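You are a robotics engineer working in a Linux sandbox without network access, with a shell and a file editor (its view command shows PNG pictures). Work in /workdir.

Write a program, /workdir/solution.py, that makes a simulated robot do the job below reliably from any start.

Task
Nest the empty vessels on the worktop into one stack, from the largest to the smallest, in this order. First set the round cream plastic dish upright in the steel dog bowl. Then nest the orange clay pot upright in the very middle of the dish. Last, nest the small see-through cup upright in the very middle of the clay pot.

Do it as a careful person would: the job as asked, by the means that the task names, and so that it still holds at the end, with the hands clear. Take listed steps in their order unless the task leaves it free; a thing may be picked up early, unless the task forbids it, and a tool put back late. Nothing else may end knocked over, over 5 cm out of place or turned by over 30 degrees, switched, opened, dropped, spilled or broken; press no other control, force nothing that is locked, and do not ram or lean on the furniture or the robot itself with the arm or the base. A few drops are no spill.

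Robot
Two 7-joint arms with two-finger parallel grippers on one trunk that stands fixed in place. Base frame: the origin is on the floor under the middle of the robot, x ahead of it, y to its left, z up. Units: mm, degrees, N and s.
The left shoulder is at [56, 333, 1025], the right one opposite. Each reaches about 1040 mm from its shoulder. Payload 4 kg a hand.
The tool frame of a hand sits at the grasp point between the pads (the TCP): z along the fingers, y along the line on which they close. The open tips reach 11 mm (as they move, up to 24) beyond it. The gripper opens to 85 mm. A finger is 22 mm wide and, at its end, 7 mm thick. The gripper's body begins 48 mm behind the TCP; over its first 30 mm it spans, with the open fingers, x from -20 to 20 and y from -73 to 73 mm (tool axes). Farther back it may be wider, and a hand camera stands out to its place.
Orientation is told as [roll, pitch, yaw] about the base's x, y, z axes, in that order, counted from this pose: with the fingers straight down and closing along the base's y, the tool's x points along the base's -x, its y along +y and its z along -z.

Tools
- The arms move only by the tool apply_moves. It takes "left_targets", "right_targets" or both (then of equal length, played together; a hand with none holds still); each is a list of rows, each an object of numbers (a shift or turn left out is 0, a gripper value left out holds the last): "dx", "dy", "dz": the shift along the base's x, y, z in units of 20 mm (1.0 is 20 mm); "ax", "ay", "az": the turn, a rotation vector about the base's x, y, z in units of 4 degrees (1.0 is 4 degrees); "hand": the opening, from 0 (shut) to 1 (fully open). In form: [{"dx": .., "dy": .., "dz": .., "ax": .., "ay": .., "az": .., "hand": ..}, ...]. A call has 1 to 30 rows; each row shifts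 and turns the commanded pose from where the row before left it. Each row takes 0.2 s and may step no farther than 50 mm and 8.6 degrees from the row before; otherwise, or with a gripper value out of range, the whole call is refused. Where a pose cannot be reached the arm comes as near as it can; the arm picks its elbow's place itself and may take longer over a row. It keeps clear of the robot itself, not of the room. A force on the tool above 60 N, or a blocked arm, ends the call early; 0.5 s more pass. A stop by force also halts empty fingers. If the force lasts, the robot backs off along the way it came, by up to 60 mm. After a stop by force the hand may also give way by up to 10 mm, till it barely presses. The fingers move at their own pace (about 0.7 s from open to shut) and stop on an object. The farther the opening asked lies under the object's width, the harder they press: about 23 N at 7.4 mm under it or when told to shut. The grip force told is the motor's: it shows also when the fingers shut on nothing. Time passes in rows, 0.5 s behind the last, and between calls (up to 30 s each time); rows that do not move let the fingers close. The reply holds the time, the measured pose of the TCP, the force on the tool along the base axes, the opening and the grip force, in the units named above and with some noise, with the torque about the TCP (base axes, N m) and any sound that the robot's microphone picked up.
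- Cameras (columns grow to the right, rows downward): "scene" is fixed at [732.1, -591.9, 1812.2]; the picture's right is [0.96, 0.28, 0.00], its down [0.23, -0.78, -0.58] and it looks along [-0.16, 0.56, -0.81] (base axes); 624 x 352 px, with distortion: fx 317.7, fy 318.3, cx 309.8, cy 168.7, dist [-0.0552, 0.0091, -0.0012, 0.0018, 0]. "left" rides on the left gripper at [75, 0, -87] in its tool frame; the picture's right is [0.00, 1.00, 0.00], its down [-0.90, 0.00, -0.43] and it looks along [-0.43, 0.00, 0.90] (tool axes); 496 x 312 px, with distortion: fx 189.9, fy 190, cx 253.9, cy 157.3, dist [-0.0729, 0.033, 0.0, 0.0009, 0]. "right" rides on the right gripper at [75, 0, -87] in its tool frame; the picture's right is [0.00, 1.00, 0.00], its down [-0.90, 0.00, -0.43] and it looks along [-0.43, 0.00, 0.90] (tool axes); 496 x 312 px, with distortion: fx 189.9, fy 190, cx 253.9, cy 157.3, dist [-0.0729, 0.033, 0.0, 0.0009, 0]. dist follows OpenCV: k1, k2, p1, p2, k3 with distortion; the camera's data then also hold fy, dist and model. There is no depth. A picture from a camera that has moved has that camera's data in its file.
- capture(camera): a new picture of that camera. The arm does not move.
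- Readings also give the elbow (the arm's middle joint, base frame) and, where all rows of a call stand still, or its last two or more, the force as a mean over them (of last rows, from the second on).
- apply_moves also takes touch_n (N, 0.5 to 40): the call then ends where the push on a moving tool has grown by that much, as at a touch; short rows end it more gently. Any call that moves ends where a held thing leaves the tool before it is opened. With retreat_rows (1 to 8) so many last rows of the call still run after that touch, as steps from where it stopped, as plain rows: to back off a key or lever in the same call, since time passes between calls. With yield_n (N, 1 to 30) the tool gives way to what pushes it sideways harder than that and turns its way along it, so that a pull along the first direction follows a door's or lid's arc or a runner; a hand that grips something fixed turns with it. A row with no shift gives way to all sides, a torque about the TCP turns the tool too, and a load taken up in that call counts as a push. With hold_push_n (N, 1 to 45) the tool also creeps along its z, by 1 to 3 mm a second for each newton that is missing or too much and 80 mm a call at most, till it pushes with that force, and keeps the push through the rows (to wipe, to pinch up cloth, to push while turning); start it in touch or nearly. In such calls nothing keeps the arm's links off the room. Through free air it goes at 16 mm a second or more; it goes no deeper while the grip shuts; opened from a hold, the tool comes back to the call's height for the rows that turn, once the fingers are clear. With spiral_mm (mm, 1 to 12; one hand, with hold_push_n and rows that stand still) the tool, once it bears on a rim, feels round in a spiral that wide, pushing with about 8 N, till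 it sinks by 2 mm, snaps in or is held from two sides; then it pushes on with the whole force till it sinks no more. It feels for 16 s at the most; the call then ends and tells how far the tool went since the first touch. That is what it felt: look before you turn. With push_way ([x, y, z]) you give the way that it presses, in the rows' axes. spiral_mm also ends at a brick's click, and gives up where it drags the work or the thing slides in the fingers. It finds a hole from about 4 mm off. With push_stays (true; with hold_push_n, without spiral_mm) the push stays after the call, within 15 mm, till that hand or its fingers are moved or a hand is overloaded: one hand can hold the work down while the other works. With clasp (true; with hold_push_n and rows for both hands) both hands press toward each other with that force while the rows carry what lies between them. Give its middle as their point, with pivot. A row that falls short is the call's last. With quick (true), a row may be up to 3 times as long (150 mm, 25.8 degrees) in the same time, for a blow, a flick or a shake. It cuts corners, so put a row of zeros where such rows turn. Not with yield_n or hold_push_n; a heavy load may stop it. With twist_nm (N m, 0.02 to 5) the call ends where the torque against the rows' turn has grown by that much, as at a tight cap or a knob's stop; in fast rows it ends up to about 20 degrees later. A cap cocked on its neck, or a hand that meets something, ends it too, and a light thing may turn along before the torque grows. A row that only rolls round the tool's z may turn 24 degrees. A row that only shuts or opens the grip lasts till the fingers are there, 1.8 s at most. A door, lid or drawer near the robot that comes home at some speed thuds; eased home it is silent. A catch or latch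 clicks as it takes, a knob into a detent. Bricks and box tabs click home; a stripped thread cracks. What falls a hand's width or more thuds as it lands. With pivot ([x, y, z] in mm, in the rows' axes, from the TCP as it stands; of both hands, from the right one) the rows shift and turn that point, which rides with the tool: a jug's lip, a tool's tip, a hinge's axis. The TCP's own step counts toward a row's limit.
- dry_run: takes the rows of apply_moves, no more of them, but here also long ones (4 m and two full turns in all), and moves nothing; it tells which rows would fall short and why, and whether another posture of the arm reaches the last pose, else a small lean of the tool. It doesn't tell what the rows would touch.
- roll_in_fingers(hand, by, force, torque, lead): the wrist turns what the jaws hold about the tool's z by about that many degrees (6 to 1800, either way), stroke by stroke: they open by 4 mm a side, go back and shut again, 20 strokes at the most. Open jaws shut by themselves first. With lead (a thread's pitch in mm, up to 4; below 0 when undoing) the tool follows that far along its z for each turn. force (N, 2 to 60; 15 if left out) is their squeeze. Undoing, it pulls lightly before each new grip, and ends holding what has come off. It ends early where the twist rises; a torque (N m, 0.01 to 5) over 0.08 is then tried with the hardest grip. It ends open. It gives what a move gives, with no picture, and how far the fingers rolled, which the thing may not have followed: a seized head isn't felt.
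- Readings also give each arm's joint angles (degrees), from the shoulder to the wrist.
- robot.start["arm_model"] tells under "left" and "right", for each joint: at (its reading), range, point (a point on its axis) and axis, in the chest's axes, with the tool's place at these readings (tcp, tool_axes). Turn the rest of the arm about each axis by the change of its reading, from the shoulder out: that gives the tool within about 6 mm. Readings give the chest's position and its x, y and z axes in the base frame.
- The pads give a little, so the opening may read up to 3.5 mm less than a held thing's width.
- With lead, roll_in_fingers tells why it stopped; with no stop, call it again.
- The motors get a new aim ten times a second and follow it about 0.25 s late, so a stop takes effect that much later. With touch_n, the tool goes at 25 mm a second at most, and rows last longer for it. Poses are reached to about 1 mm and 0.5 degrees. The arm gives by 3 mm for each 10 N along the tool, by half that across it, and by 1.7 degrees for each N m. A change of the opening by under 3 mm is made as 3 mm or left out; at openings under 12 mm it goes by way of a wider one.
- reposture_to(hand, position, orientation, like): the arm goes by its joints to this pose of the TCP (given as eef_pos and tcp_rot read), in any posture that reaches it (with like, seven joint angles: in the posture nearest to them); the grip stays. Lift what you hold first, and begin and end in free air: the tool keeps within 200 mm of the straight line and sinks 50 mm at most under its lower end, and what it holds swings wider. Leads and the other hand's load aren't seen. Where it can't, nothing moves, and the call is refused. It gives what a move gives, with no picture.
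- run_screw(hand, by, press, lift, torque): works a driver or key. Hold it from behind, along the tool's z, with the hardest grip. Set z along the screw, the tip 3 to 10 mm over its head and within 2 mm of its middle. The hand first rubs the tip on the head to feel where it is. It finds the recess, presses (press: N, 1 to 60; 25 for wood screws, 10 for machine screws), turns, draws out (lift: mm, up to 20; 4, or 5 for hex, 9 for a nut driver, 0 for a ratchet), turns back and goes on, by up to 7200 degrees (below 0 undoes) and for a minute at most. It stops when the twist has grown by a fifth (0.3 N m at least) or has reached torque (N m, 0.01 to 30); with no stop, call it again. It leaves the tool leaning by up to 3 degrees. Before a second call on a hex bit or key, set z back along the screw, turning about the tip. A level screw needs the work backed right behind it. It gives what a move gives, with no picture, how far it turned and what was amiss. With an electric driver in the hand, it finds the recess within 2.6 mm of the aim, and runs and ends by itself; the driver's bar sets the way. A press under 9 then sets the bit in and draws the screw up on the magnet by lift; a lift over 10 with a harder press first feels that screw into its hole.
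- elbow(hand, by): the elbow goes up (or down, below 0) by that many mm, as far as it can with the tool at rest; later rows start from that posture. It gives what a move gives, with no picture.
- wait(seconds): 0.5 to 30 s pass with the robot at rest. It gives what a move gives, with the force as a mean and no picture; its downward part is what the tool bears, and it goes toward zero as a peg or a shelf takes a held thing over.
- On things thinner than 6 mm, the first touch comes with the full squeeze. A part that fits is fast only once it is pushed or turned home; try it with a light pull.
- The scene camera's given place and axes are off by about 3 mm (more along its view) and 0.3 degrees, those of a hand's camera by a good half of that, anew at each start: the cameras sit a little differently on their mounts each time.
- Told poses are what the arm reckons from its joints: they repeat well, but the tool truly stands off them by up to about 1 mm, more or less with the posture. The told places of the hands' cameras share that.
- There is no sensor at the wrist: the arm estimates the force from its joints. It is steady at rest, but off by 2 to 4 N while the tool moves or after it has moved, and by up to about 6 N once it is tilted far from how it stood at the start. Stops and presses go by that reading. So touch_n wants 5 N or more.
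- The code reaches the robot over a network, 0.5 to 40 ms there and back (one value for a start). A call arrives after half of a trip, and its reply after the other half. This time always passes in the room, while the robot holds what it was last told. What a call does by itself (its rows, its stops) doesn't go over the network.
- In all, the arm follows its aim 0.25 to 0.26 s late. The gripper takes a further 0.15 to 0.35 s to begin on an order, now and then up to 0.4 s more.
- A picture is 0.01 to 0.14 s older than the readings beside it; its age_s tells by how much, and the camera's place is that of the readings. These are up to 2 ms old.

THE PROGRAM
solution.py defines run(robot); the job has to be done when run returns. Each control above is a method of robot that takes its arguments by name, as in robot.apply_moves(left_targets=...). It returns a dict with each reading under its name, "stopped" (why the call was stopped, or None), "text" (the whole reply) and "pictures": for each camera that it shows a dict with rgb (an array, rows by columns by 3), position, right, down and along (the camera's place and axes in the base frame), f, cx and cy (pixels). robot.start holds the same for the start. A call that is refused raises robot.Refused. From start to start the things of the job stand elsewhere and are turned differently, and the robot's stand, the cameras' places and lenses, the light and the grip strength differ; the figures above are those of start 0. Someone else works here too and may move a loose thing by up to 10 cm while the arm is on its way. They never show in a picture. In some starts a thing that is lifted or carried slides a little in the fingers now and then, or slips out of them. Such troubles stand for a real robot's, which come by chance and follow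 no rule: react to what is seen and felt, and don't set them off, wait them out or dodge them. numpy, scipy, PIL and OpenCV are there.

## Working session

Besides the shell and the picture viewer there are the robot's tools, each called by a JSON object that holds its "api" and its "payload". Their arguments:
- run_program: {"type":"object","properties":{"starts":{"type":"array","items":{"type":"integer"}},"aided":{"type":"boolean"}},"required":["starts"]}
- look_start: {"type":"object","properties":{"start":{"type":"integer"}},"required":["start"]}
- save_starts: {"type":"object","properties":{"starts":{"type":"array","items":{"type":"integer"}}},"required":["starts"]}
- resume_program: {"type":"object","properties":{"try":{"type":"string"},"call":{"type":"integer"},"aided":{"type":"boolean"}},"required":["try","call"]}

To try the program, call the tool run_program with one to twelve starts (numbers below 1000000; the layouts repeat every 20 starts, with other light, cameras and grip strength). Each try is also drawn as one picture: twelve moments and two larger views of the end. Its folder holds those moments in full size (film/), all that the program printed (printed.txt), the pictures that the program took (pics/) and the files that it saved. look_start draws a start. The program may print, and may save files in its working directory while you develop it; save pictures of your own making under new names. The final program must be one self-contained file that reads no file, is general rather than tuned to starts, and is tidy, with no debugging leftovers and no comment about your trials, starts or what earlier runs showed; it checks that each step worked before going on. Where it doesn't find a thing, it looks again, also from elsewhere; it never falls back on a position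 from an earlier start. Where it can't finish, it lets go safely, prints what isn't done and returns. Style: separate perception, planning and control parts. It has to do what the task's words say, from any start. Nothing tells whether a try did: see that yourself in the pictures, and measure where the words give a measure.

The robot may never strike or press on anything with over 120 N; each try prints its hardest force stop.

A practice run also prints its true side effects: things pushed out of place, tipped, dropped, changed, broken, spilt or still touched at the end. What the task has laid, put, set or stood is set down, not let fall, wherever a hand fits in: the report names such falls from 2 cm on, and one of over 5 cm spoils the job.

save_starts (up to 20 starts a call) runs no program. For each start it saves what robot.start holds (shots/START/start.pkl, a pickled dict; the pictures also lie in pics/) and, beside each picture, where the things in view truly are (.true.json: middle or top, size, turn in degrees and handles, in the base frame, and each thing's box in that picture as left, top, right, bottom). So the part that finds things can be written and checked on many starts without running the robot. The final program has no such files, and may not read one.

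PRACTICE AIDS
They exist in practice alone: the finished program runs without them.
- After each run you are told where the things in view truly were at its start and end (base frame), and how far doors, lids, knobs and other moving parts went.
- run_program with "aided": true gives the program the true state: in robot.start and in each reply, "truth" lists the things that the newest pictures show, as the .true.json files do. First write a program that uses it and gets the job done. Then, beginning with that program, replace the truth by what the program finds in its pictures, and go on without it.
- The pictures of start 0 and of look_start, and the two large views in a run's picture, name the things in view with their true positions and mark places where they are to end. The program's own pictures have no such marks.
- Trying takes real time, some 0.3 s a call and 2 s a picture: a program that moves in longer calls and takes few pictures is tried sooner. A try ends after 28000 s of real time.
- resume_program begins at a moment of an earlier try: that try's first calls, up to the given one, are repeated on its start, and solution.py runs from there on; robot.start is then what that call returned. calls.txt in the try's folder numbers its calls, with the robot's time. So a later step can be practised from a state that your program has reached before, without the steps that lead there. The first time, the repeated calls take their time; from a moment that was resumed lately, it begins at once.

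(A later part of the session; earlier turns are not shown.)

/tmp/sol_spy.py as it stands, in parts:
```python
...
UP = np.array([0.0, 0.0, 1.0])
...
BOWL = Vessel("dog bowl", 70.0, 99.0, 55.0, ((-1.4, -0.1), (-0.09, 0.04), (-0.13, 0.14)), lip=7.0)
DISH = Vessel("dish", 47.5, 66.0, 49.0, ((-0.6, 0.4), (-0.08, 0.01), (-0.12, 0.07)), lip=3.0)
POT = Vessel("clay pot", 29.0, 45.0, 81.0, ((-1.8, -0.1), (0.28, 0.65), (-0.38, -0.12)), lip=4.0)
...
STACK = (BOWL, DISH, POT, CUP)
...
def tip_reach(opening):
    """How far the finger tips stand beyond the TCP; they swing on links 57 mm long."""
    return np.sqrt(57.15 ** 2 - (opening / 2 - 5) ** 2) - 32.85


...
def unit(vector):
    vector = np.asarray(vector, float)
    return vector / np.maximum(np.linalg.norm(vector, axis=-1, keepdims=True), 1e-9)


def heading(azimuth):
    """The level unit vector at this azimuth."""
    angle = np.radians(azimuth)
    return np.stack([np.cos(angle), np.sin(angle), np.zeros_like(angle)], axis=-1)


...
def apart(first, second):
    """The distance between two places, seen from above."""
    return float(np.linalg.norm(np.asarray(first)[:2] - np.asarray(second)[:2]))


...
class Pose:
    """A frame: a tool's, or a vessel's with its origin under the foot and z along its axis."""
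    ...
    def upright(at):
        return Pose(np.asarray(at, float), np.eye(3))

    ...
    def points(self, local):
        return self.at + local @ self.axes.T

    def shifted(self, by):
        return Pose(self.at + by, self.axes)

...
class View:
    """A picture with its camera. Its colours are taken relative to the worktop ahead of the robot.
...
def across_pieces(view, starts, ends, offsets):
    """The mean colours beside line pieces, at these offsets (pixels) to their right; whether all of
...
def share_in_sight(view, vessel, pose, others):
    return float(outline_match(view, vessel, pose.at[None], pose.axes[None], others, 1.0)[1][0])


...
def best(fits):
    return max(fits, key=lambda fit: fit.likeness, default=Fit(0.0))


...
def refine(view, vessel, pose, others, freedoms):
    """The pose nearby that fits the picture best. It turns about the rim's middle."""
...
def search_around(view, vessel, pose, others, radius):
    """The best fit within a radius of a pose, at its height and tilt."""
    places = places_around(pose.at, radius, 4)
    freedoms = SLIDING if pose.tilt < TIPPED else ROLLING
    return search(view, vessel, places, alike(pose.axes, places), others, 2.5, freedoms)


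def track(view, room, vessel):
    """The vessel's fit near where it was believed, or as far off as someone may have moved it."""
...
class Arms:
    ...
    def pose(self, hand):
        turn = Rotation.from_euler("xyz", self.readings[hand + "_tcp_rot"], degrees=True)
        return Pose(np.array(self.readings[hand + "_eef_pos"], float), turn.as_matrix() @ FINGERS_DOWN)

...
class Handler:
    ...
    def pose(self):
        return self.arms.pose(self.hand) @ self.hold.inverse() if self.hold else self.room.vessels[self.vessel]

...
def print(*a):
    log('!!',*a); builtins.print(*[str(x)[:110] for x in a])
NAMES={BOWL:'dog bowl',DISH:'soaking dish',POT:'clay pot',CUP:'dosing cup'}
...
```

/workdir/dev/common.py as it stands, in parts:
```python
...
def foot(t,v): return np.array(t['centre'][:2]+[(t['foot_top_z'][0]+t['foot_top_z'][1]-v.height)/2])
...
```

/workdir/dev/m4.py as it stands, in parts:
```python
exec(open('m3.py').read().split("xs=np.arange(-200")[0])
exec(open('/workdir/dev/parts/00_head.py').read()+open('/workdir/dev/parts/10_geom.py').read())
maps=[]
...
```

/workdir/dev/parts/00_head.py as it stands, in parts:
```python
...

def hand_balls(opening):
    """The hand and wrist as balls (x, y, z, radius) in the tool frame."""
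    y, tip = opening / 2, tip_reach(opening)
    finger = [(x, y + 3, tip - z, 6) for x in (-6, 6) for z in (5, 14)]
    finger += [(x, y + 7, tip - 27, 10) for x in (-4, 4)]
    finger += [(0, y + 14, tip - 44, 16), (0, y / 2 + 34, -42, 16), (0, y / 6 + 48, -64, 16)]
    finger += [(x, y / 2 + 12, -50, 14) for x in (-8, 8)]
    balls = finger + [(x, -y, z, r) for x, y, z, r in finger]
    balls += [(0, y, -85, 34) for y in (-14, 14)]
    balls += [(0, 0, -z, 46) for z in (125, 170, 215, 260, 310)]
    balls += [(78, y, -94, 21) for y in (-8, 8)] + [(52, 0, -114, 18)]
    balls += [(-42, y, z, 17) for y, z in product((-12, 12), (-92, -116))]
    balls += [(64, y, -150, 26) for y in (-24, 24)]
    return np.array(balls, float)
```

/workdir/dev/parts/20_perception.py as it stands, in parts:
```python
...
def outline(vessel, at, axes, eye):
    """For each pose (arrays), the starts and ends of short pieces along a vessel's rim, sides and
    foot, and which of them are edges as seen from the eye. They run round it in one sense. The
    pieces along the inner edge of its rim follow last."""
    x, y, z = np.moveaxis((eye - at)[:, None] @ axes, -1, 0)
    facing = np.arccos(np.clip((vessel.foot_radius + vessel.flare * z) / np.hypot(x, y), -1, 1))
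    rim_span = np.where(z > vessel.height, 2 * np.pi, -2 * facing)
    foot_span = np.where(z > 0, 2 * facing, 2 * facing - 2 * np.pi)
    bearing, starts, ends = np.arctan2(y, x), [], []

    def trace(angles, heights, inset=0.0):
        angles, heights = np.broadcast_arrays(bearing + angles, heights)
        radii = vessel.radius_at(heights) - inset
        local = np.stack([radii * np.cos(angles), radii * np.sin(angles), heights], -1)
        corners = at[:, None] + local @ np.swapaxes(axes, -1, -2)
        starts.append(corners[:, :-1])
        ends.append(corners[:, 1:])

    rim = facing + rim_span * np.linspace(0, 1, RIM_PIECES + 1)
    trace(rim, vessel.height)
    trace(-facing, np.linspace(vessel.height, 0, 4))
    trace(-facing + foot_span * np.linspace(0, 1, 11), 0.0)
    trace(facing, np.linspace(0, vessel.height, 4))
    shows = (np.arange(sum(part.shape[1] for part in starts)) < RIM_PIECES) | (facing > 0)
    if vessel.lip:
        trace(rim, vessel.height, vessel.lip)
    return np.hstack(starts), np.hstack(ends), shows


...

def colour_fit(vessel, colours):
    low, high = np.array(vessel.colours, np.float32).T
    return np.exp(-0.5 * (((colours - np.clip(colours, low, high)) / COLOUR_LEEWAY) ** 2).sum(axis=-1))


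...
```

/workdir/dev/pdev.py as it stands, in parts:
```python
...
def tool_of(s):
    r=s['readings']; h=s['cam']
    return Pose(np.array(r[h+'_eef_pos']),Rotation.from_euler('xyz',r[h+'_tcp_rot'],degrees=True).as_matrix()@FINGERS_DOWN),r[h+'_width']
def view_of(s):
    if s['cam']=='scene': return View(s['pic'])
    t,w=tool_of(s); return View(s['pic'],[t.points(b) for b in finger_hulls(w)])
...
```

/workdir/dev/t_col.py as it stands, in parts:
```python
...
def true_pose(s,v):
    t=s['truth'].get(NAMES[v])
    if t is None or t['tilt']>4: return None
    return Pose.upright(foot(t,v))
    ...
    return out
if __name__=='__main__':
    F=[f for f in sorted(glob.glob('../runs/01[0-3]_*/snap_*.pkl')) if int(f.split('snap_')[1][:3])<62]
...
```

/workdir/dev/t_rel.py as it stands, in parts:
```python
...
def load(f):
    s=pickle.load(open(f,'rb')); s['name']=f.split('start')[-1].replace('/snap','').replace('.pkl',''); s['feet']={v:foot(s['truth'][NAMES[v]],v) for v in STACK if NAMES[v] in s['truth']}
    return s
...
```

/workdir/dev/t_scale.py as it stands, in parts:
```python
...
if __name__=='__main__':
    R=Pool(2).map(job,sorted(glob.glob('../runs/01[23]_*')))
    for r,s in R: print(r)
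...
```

View /tmp/a.png

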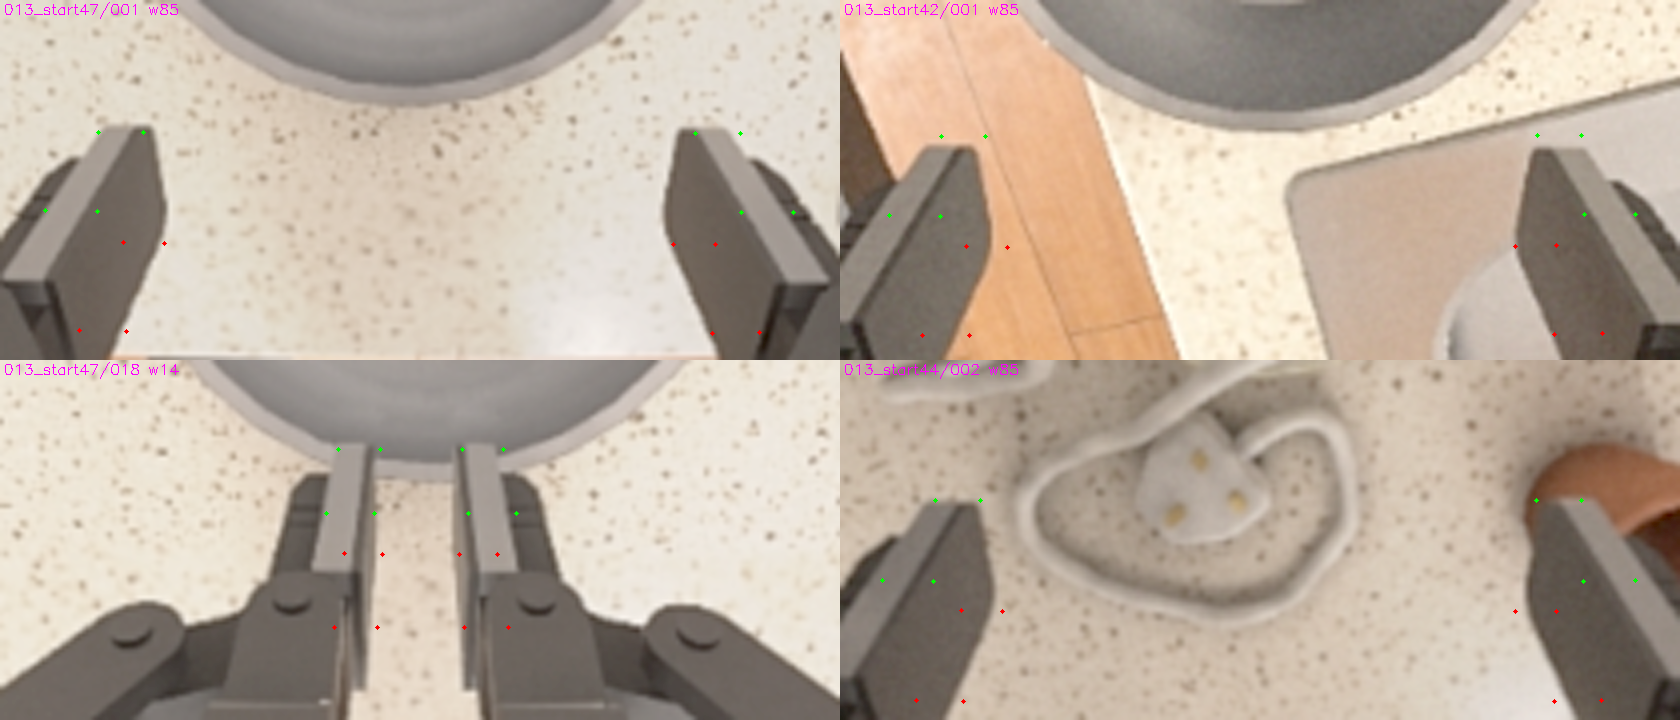

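```bash
cd /workdir/dev && cat > t_fcal.py <<'E'
from t_rel import *
from t_col import true_pose
def tip_outline(w):
    y,tip=w/2,tip_reach(w)
    one=np.array([(11,y+6.5,tip-14),(11,y+6.5,tip-5),(8,y+6.5,tip),(8,y,tip),(-8,y,tip),(-11,y,tip-5),(-11,y,tip-15),(-11,y,tip-25)])
    two=(one*[1,-1,1])[::-1]
    return np.vstack([one[:-1],two[:-1]]),np.vstack([one[1:],two[1:]])
def fcal(view,tool,w):
    a,b=[tool.points(p) for p in tip_outline(w)]; off=np.zeros(3)
    for step,n in ((1.5,4),(0.5,2),(0.2,2)):
        g=off+np.array(list(product(range(-n,n+1),repeat=3)))*step; sh=(g@view.axes.T)[:,None]
        near=np.full((len(g),len(a)),max(0.8,step)); c,seen,L=across_pieces(view,a-sh,b-sh,np.array([-near,near]))
        d=c[1,...,0]-c[0,...,0]; sc=(np.tanh(SG*d/0.8)*L).sum(1)/L.sum(1); off=g[sc.argmax()]
    return off,sc.max()
SG=float(os.environ.get('SG',1))
def job(d):
    out={}
    for h in ('left','right'):
        F=[f for f in sorted(glob.glob(d+'/snap_*')) if int(f.split('snap_')[1][:3])<62]; cal=[]; err=[]
        for f in F:
            s=load(f)
            if s['cam']!=h: continue
            t,w=tool_of(s)
            if w>80 and len(cal)<3: cal.append(fcal(View(s['pic']),t,w))
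            view=view_of(s); P={u:true_pose(s,u) for u in STACK if true_pose(s,u)}
            for v in (BOWL,POT,DISH):
                if v not in P or len(err)>14: continue
                p=P[v]; oth={u:q for u,q in P.items() if u is not v}; rim=p.at+v.height*UP; loc=(rim-view.eye)@view.axes
                if share_in_sight(view,v,p,oth)<0.75 or unit(view.eye-rim)[2]<0.9 or unit(loc)[2]<0.9: continue
                fit=best([search_around(view,v,p.shifted(dz*unit(view.eye-rim)),oth,8) for dz in range(-9,7,3)]); fit=refine(view,v,fit.pose,oth,np.eye(6)[:3])
                if fit.likeness>0.62: err.append((STACK.index(v),*loc,*((fit.pose.at-p.at)@view.axes)))
        out[h]=(cal,np.array(err))
    return d[-10:],out
if __name__=='__main__':
    R=Pool(2).map(job,sorted(glob.glob('../runs/01[23]_*'))); pickle.dump(R,open('/tmp/fcal.pkl','wb'))
    np.set_printoptions(precision=1,suppress=True,linewidth=200)
    for n,o in R:
        for h,(cal,err) in o.items():
            if cal: print(n[-2:],h[0],*['%s %.2f'%c for c in cal[:2]],'|',*['%s d%.0f %s'%('BDP'[k],np.median(err[err[:,0]==k,3]),np.median(err[err[:,0]==k,4:],axis=0)) for k in range(3) if len(err) and (err[:,0]==k).any()])
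E
time SG=-1 python3 t_fcal.py 2>&1 | grep -v -i warn | head -3;  time SG=1 python3 t_fcal.py 2>&1 | grep -v -i warn
```

```text
40 l [ 4.7 -6.5 -2.9] 0.05 | P d222 [ 1.2 -2.2  8.7]
40 r [-7.4  7.4  7.4] 0.08 [ 6.  -4.7 -2.5] 0.10 | B d223 [-0.4 -1.6  3.3] D d225 [-0.9 -0.9  0.8] P d191 [-0.9 -1.1  3.5]
41 l [1.5 2.7 4.8] 0.13 [ 6.2 -6.9 -2.1] 0.04 | B d221 [ 0.7 -0.4  0.9] D d223 [ 0.5  0.2 -1.8] P d189 [ 0.4 -0.4  1.4]
40 l [-0.8  1.2 -3. ] 0.52 | P d222 [ 1.2 -2.2  8.7]
40 r [ 1.3  1.7 -1. ] 0.60 [ 1.   1.7 -1.2] 0.59 | B d223 [-0.4 -1.6  3.3] D d225 [-0.9 -0.9  0.8] P d191 [-0.9 -1.1  3.5]
41 l [ 1.5  0.  -6.3] 0.34 [-0.5  1.3  0.7] 0.49 | B d221 [ 0.7 -0.4  0.9] D d223 [ 0.5  0.2 -1.8] P d189 [ 0.4 -0.4  1.4]
42 l [ 1.7  0.5 -3.7] 0.44 | P d222 [-1.6 -3.2 10.8]
42 r [1.2 1.  1.8] 0.53 [1.  0.8 2. ] 0.55 | B d222 [-0.9 -0.5 -0.9] D d222 [-1.1 -0.  -2.4] P d188 [-1.1  0.1 -1.7]
43 l [2.5 2.  0.7] 0.30 [1.7 1.7 0. ] 0.57 | B d222 [-2.5 -2.3  1. ]
44 l [-0.3  2.3  2.8] 0.46 [-0.2  2.5  2.5] 0.51 | P d221 [ 0.2 -3.7  2.1]
44 r [ 2.2 -0.7  0.7] 0.53 | B d222 [-1.3  0.5  1.3] D d225 [-1.2  1.3 -1.7] P d190 [-2.   0.9  0.1]
45 l [ 0.   2.3 -0.3] 0.63 [ 2.   0.8 -5.9] 0.38 | P d221 [-0.  -2.4  2.8]
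45 r [ 1.7  0.  -4.7] 0.60 | B d222 [-1.8 -0.2  5.5] D d225 [-1.4  0.6  3.2] P d190 [-1.4  0.7  3.3]
46 l [ 1.3  1.  -0.5] 0.54 | P d199 [ 0.  -0.9 -3.1]
46 r [-1.2  2.7  3.7] 0.49 [-0.7  2.8  3.8] 0.45 | B d223 [ 0.7 -2.2 -3. ]
47 l [ 0.7  0.3 -2.5] 0.59 [0.5 0.7 0.1] 0.30 | P d223 [-1.5 -1.6  2.7]
47 r [ 0.7  2.7 -4.9] 0.62 | B d222 [-1.4 -2.2  6.5] D d224 [-1.5 -1.7  5. ] P d194 [-1.2 -2.2  6.6]
48 l [ 0.7  1.8 -1.9] 0.56 | B d220 [ 0.3 -1.6  3.3] D d223 [ 0.2 -1.1  0.9] P d189 [-0.3 -0.4  2.2]
48 r [-0.2  2.5  1.7] 0.55 [-0.2  2.5  2. ] 0.63 | B d222 [ 0.7 -1.8 -0.2] D d224 [ 0.9 -1.1 -1.7] P d189 [ 0.6 -1.8 -0.6]
49 l [2.8 2.2 1.2] 0.38 [1.7 2.3 1.2] 0.50 | B d220 [-3.2 -2.4  0.9] D d223 [-3.2 -1.8 -2.2] P d188 [-2.2 -3.2  4.2]
50 l [ 0.7 -0.8 -2.2] 0.56 [ 0.5 -0.7 -2. ] 0.50 | P d222 [-0.4  0.   6.6]
50 r [-2.2  3.2 -1.3] 0.64 | B d222 [ 2.4 -2.8  1.7] D d225 [ 2.2 -2.2 -0.4] P d190 [ 2.1 -2.4  0.5]
51 l [-0.3  2.2  0.4] 0.48 [-0.5  2.   0. ] 0.64 | B d222 [-0.3 -1.8  0.3] D d224 [-0.3 -1.5 -1.2] P d189 [ 0.2 -1.5  0.8]
real	0m35.944s
user	1m3.788s
sys	0m0.254s

real	0m36.549s
user	1m5.978s
sys	0m0.287s
```

```bash
cd /workdir/dev
python3 - <<'E'
import re
def sub(f,a,b,n=1):
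    s=open(f).read(); assert s.count(a)>=1,(f,a); open(f,'w').write(s.replace(a,b) if n==0 else s.replace(a,b,n))
sub('parts/00_head.py','''def hand_balls(opening):''','''def finger_tip_edges(opening):
    """The starts and ends, in the tool frame, of pieces along the tips' outlines as their camera sees them."""
    outline = np.array([(11, 6.5, -14), (11, 6.5, -5), (8, 6.5, 0), (8, 0, 0), (-8, 0, 0), (-11, 0, -5),
                        (-11, 0, -15), (-11, 0, -25)]) + (0, opening / 2, tip_reach(opening))
    both = np.array([outline, outline[::-1] * (1, -1, 1)])
    return both[:, :-1].reshape(-1, 3), both[:, 1:].reshape(-1, 3)


def hand_balls(opening):''')
sub('parts/20_perception.py','''def colour_fit(''','''def mount_error(view, tool, opening):
    """How clearly the open finger tips show against what lies behind them, and how far they tell that
    the hand's camera sits from its given place, in its own axes."""
    starts, ends = map(tool.points, finger_tip_edges(opening))
    error = np.zeros(3)
    for step, count in ((1.5, 5), (0.5, 2), (0.2, 2)):
        errors = error + step * np.array(list(product(range(-count, count + 1), repeat=3)))
        shifts = (errors @ view.axes.T)[:, None]
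        near = np.full((len(errors), len(starts)), max(step, 0.8))
        colours, _, lengths = across_pieces(view, starts - shifts, ends - shifts, np.array([-near, near]))
        scores = np.average(np.tanh((colours[1] - colours[0])[..., 0] / 0.8), axis=1, weights=lengths)
        error = errors[scores.argmax()]
    return float(scores.max()), error


def colour_fit(''')
sub('parts/20_perception.py','/ np.hypot(x, y), -1, 1))','/ (np.hypot(x, y) + 1e-6), -1, 1))')
E
cat > t_fcal2.py <<'E'
from t_rel import *
def job(d):
    out={}
    for h in ('left','right'):
        cal=[]
        for f in [f for f in sorted(glob.glob(d+'/snap_*_'+h+'*')) if int(f.split('snap_')[1][:3])<62]:
            s=load(f)
            if s['cam']!=h: continue
            t,w=tool_of(s)
            if w>80: cal.append(mount_error(View(s['pic']),t,w))
        j=json.load(open(d+'/pics/000_%s.json'%h)); j['rgb']=np.array(Image.open(d+'/pics/000_%s.png'%h).convert('RGB'))
        ax=np.column_stack([j['right'],j['down'],j['along']]); C=np.column_stack([[0,1,0],[-np.cos(np.radians(25.5)),0,-np.sin(np.radians(25.5))],[-np.sin(np.radians(25.5)),0,np.cos(np.radians(25.5))]])
        out[h]=(cal,j)
    return d,out
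if __name__=='__main__':
    R=Pool(2).map(job,sorted(glob.glob('../runs/01[0-3]_*')))
    CAL={(os.path.basename(d),h):max(c,key=lambda x:x[0]) for d,o in R for h,(c,j) in o.items() if c}; pickle.dump(CAL,open('cal.pkl','wb'))
    print(len(CAL),np.percentile([c[0] for c in CAL.values()],[0,10,50,100]).round(2),np.mean([c[1] for c in CAL.values()],0).round(1),np.std([c[1] for c in CAL.values()],0).round(1))
    E=np.array([(c[0],np.linalg.norm(c[1]-CAL[os.path.basename(d),h][1])) for d,o in R for h,(cs,j) in o.items() for c in cs if c[0]<CAL[os.path.basename(d),h][0]])
    for lo in (0,.3,.35,.4,.45,.5,.55):
        e=E[(E[:,0]>=lo)&(E[:,0]<(lo+.05 if lo else .3))][:,1]; print(lo,len(e),np.sort(e).round(1)[-6:])
    print({k:v for k,v in R[0][1]['left'][1].items() if k!='rgb'})
E
python3 t_fcal2.py
```

```text
20 [0.44 0.5  0.56 0.64] [ 0.5  1.5 -0.6] [1.1 1.1 2.3]
0 2 [2.4 8.6]
0.3 4 [1.  1.1 7.6 7.7]
0.35 4 [0.2 0.6 1.1 7.5]
0.4 10 [0.4 0.4 0.5 0.6 0.7 0.8]
0.45 12 [0.4 0.4 0.4 0.4 0.5 0.5]
0.5 7 [0.3 0.3 0.3 0.3 0.4 0.4]
0.55 2 [0.4 0.7]
{'position': [270.9, 145.9, 1268.2], 'right': [0.0023, 1.0, 0.0004], 'down': [0.9029, -0.0023, 0.4297], 'along': [0.4297, -0.0005, -0.9029], 'f': 189.9, 'cx': 253.9, 'cy': 157.3, 'fy': 190.0, 'dist': [-0.0729, 0.033, 0.0, 0.0009, 0], 'model': 'radial', 'age_s': 0.029}
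```

```bash
cd /workdir/dev && cat > t_track.py <<'E'
from t_rel import *
from t_col import true_pose
CAL=pickle.load(open('cal.pkl','rb'))
def cal_view(f,s):
    key=(f.split('/')[-2],s['cam']); p=dict(s['pic'])
    if key in CAL: p['position']=np.array(p['position'])+np.column_stack([p['right'],p['down'],p['along']])@CAL[key][1]
    s['pic']=p; return view_of(s),key in CAL
def job(f):
    s=load(f); out=[]
    if s['cam']=='scene': return out
    view,ok=cal_view(f,s)
    if not ok: return out
    rng=np.random.default_rng(1); P={v:Pose.upright(foot(s['truth'][NAMES[v]],v)) for v in STACK if NAMES[v] in s['truth']}; tool,w=tool_of(s)
    for v,p in P.items():
        oth={u:q for u,q in P.items() if u is not v}; sight=share_in_sight(view,v,p,oth)
        if sight<0.15: continue
        held=s['tag'] in('grip','carry','line_up','lower_into','put_back') and np.linalg.norm(tool.at-p.at-v.height*UP)<v.radius+12 and (v is not BOWL)
        fit=search_around(view,v,p,oth,8); false=[]
        for a in (0,120,240):
            q=search_around(view,v,p.shifted(45*heading(a+rng.uniform(0,120))),oth,8)
            if apart(q.pose.at,p.at)>20 and share_in_sight(view,v,q.pose,oth)>0.3: false.append(q.likeness)
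        out.append(dict(n=s['name'],v=v.name,tag=s['tag'],held=held,sight=sight,L=fit.likeness,e=apart(fit.pose.at,p.at),false=max(false,default=0),steep=unit(view.eye-p.at-v.height*UP)[2],tilt=s['truth'][NAMES[v]]['tilt']))
    return out
if __name__=='__main__':
    F=[f for f in sorted(glob.glob('../runs/01[2-3]_*/snap_*.pkl')) if int(f.split('snap_')[1][:3])<(62 if '43' not in f and '46' not in f else 12)]
    R=sum(Pool(2).map(job,F),[]); pickle.dump(R,open('/tmp/track.pkl','wb'))
    np.set_printoptions(precision=2,suppress=True,linewidth=200)
    for v in STACK:
        for nm,c in (('held',lambda r:r['held']),('steep>.7 sight>.6',lambda r:not r['held'] and r['steep']>.7 and r['sight']>.6),('steep>.5 sight.3-.6',lambda r:not r['held'] and r['steep']>.5 and .3<r['sight']<=.6),('flat',lambda r:not r['held'] and r['steep']<=.5 and r['sight']>.3),('sight<.3',lambda r:not r['held'] and r['sight']<=.3)):
            r=[x for x in R if x['v']==v.name and c(x)]
            if r: print('%-8s %-20s'%(v.name,nm),len(r),'L',np.percentile([x['L'] for x in r],[0,10,50]),'e',np.percentile([x['e'] for x in r],[50,90,100]).round(1),'false',np.percentile([x['false'] for x in r],[50,95,100]))
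E
time python3 t_track.py 2>&1 | grep -v -i warn
```

```text
dog bowl steep>.7 sight>.6    90 L [0.52 0.63 0.73] e [1.2 2.  4.8] false [0.27 0.35 0.39]
dog bowl steep>.5 sight.3-.6  48 L [0.34 0.44 0.58] e [1.9 4.6 7. ] false [0.29 0.38 0.39]
dog bowl flat                 3 L [0.49 0.5  0.53] e [3.  4.1 4.4] false [0.25 0.3  0.3 ]
dog bowl sight<.3             25 L [0.2  0.27 0.38] e [ 2.5  7.1 12.9] false [0.   0.24 0.26]
dish     held                 65 L [0.36 0.46 0.52] e [1.3 2.9 4.2] false [0.21 0.32 0.33]
dish     steep>.7 sight>.6    121 L [0.39 0.48 0.6 ] e [1.2 2.8 3.7] false [0.24 0.33 0.37]
dish     steep>.5 sight.3-.6  33 L [0.41 0.5  0.63] e [1.  4.4 6.6] false [0.3  0.35 0.39]
dish     flat                 12 L [0.37 0.38 0.53] e [1.7 2.1 2.5] false [0.23 0.33 0.37]
dish     sight<.3             13 L [0.25 0.29 0.4 ] e [3.  5.3 6.3] false [0.23 0.38 0.41]
clay pot held                 41 L [0.51 0.58 0.71] e [1.2 2.4 3.9] false [0.2  0.36 0.38]
clay pot steep>.7 sight>.6    72 L [0.57 0.67 0.73] e [1.  1.7 2.2] false [0.23 0.32 0.41]
clay pot steep>.5 sight.3-.6  26 L [0.35 0.48 0.7 ] e [1.4 1.9 2.4] false [0.18 0.39 0.43]
clay pot flat                 12 L [0.57 0.62 0.75] e [3.2 4.7 8.1] false [0.27 0.48 0.49]
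clay pot sight<.3             12 L [0.4  0.4  0.45] e [1.  2.8 3.2] false [0.24 0.41 0.45]
cup      held                 32 L [0.4  0.43 0.53] e [1.  2.1 2.5] false [0.13 0.23 0.32]
cup      steep>.7 sight>.6    97 L [0.35 0.42 0.53] e [0.9 1.9 8.2] false [0.05 0.11 0.17]
cup      steep>.5 sight.3-.6  35 L [0.19 0.31 0.43] e [1.4 3.  4.2] false [0.07 0.16 0.18]
cup      flat                 14 L [0.38 0.39 0.45] e [2.  4.9 6.4] false [0.13 0.2  0.21]
cup      sight<.3             17 L [0.13 0.18 0.29] e [1.9 5.5 8.4] false [0.03 0.18 0.18]
real	1m38.968s
user	2m55.439s
sys	0m1.279s
```

```bash
cd /workdir/dev && python3 - <<'E'
import pickle,numpy as np
R=[r for r in pickle.load(open('/tmp/track.pkl','rb')) if not r['held'] and r['steep']>.5 and r['tilt']<2]
for s0,s1 in ((.15,.3),(.3,.4),(.4,.5),(.5,.6),(.6,1.1)):
    print(s0,end=' ')
    for l0,l1 in ((0,.35),(.35,.42),(.42,.5),(.5,.6),(.6,1)):
        e=[r['e'] for r in R if s0<=r['sight']<s1 and l0<=r['L']<l1]
        print('| %3d %4.1f %4.1f %4.1f'%(len(e),*np.percentile(e,[50,90,100])) if e else '|'+' '*19,end=' ')
    print()
for v in ('dog bowl','dish','clay pot'):
  print(v,[(round(r['sight'],2),round(r['L'],2),round(r['e'],1)) for r in R if r['tag']=='lower_into' and r['v']==v and r['sight']<.75][:22])
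E
```

```text
0.15 |  14  2.1  4.3  4.4 |  10  1.5  2.9  3.2 |  12  2.4  4.0  7.1 |   9  1.3  1.5  1.6 |                    
0.3 |   7  1.0  3.4  4.2 |   7  1.9  5.1  7.0 |   8  3.8  5.3  5.9 |   5  0.9  2.1  2.5 |   7  1.6  2.7  3.0 
0.4 |   4  1.7  2.2  2.4 |   2  0.7  0.8  0.8 |  11  2.7  4.5  5.1 |   9  1.1  4.6  6.6 |  27  1.0  2.0  6.2 
0.5 |   2  1.5  1.7  1.7 |   3  1.4  2.4  2.7 |   6  2.3  3.1  3.3 |   9  1.5  3.4  6.5 |  35  1.2  2.2  2.7 
0.6 |                    |  23  1.6  4.2  7.1 |  71  1.6  2.6  5.3 | 111  1.5  2.9  8.2 | 260  1.1  1.9  4.8 
dog bowl [(0.68, 0.55, 2.8), (0.68, 0.56, 2.9), (0.67, 0.52, 2.0), (0.72, 0.41, 4.4), (0.75, 0.42, 7.1), (0.65, 0.7, 0.4), (0.6, 0.69, 1.0), (0.67, 0.56, 2.6), (0.71, 0.63, 0.7), (0.6, 0.57, 1.1), (0.68, 0.71, 1.9), (0.71, 0.64, 0.3), (0.69, 0.68, 0.6), (0.71, 0.52, 3.0), (0.61, 0.71, 2.7), (0.71, 0.57, 3.2), (0.68, 0.61, 2.0), (0.6, 0.63, 2.3), (0.72, 0.49, 1.1), (0.71, 0.66, 2.1), (0.68, 0.65, 1.3), (0.63, 0.61, 1.2)]
dish [(0.33, 0.41, 1.3)]
clay pot []
```

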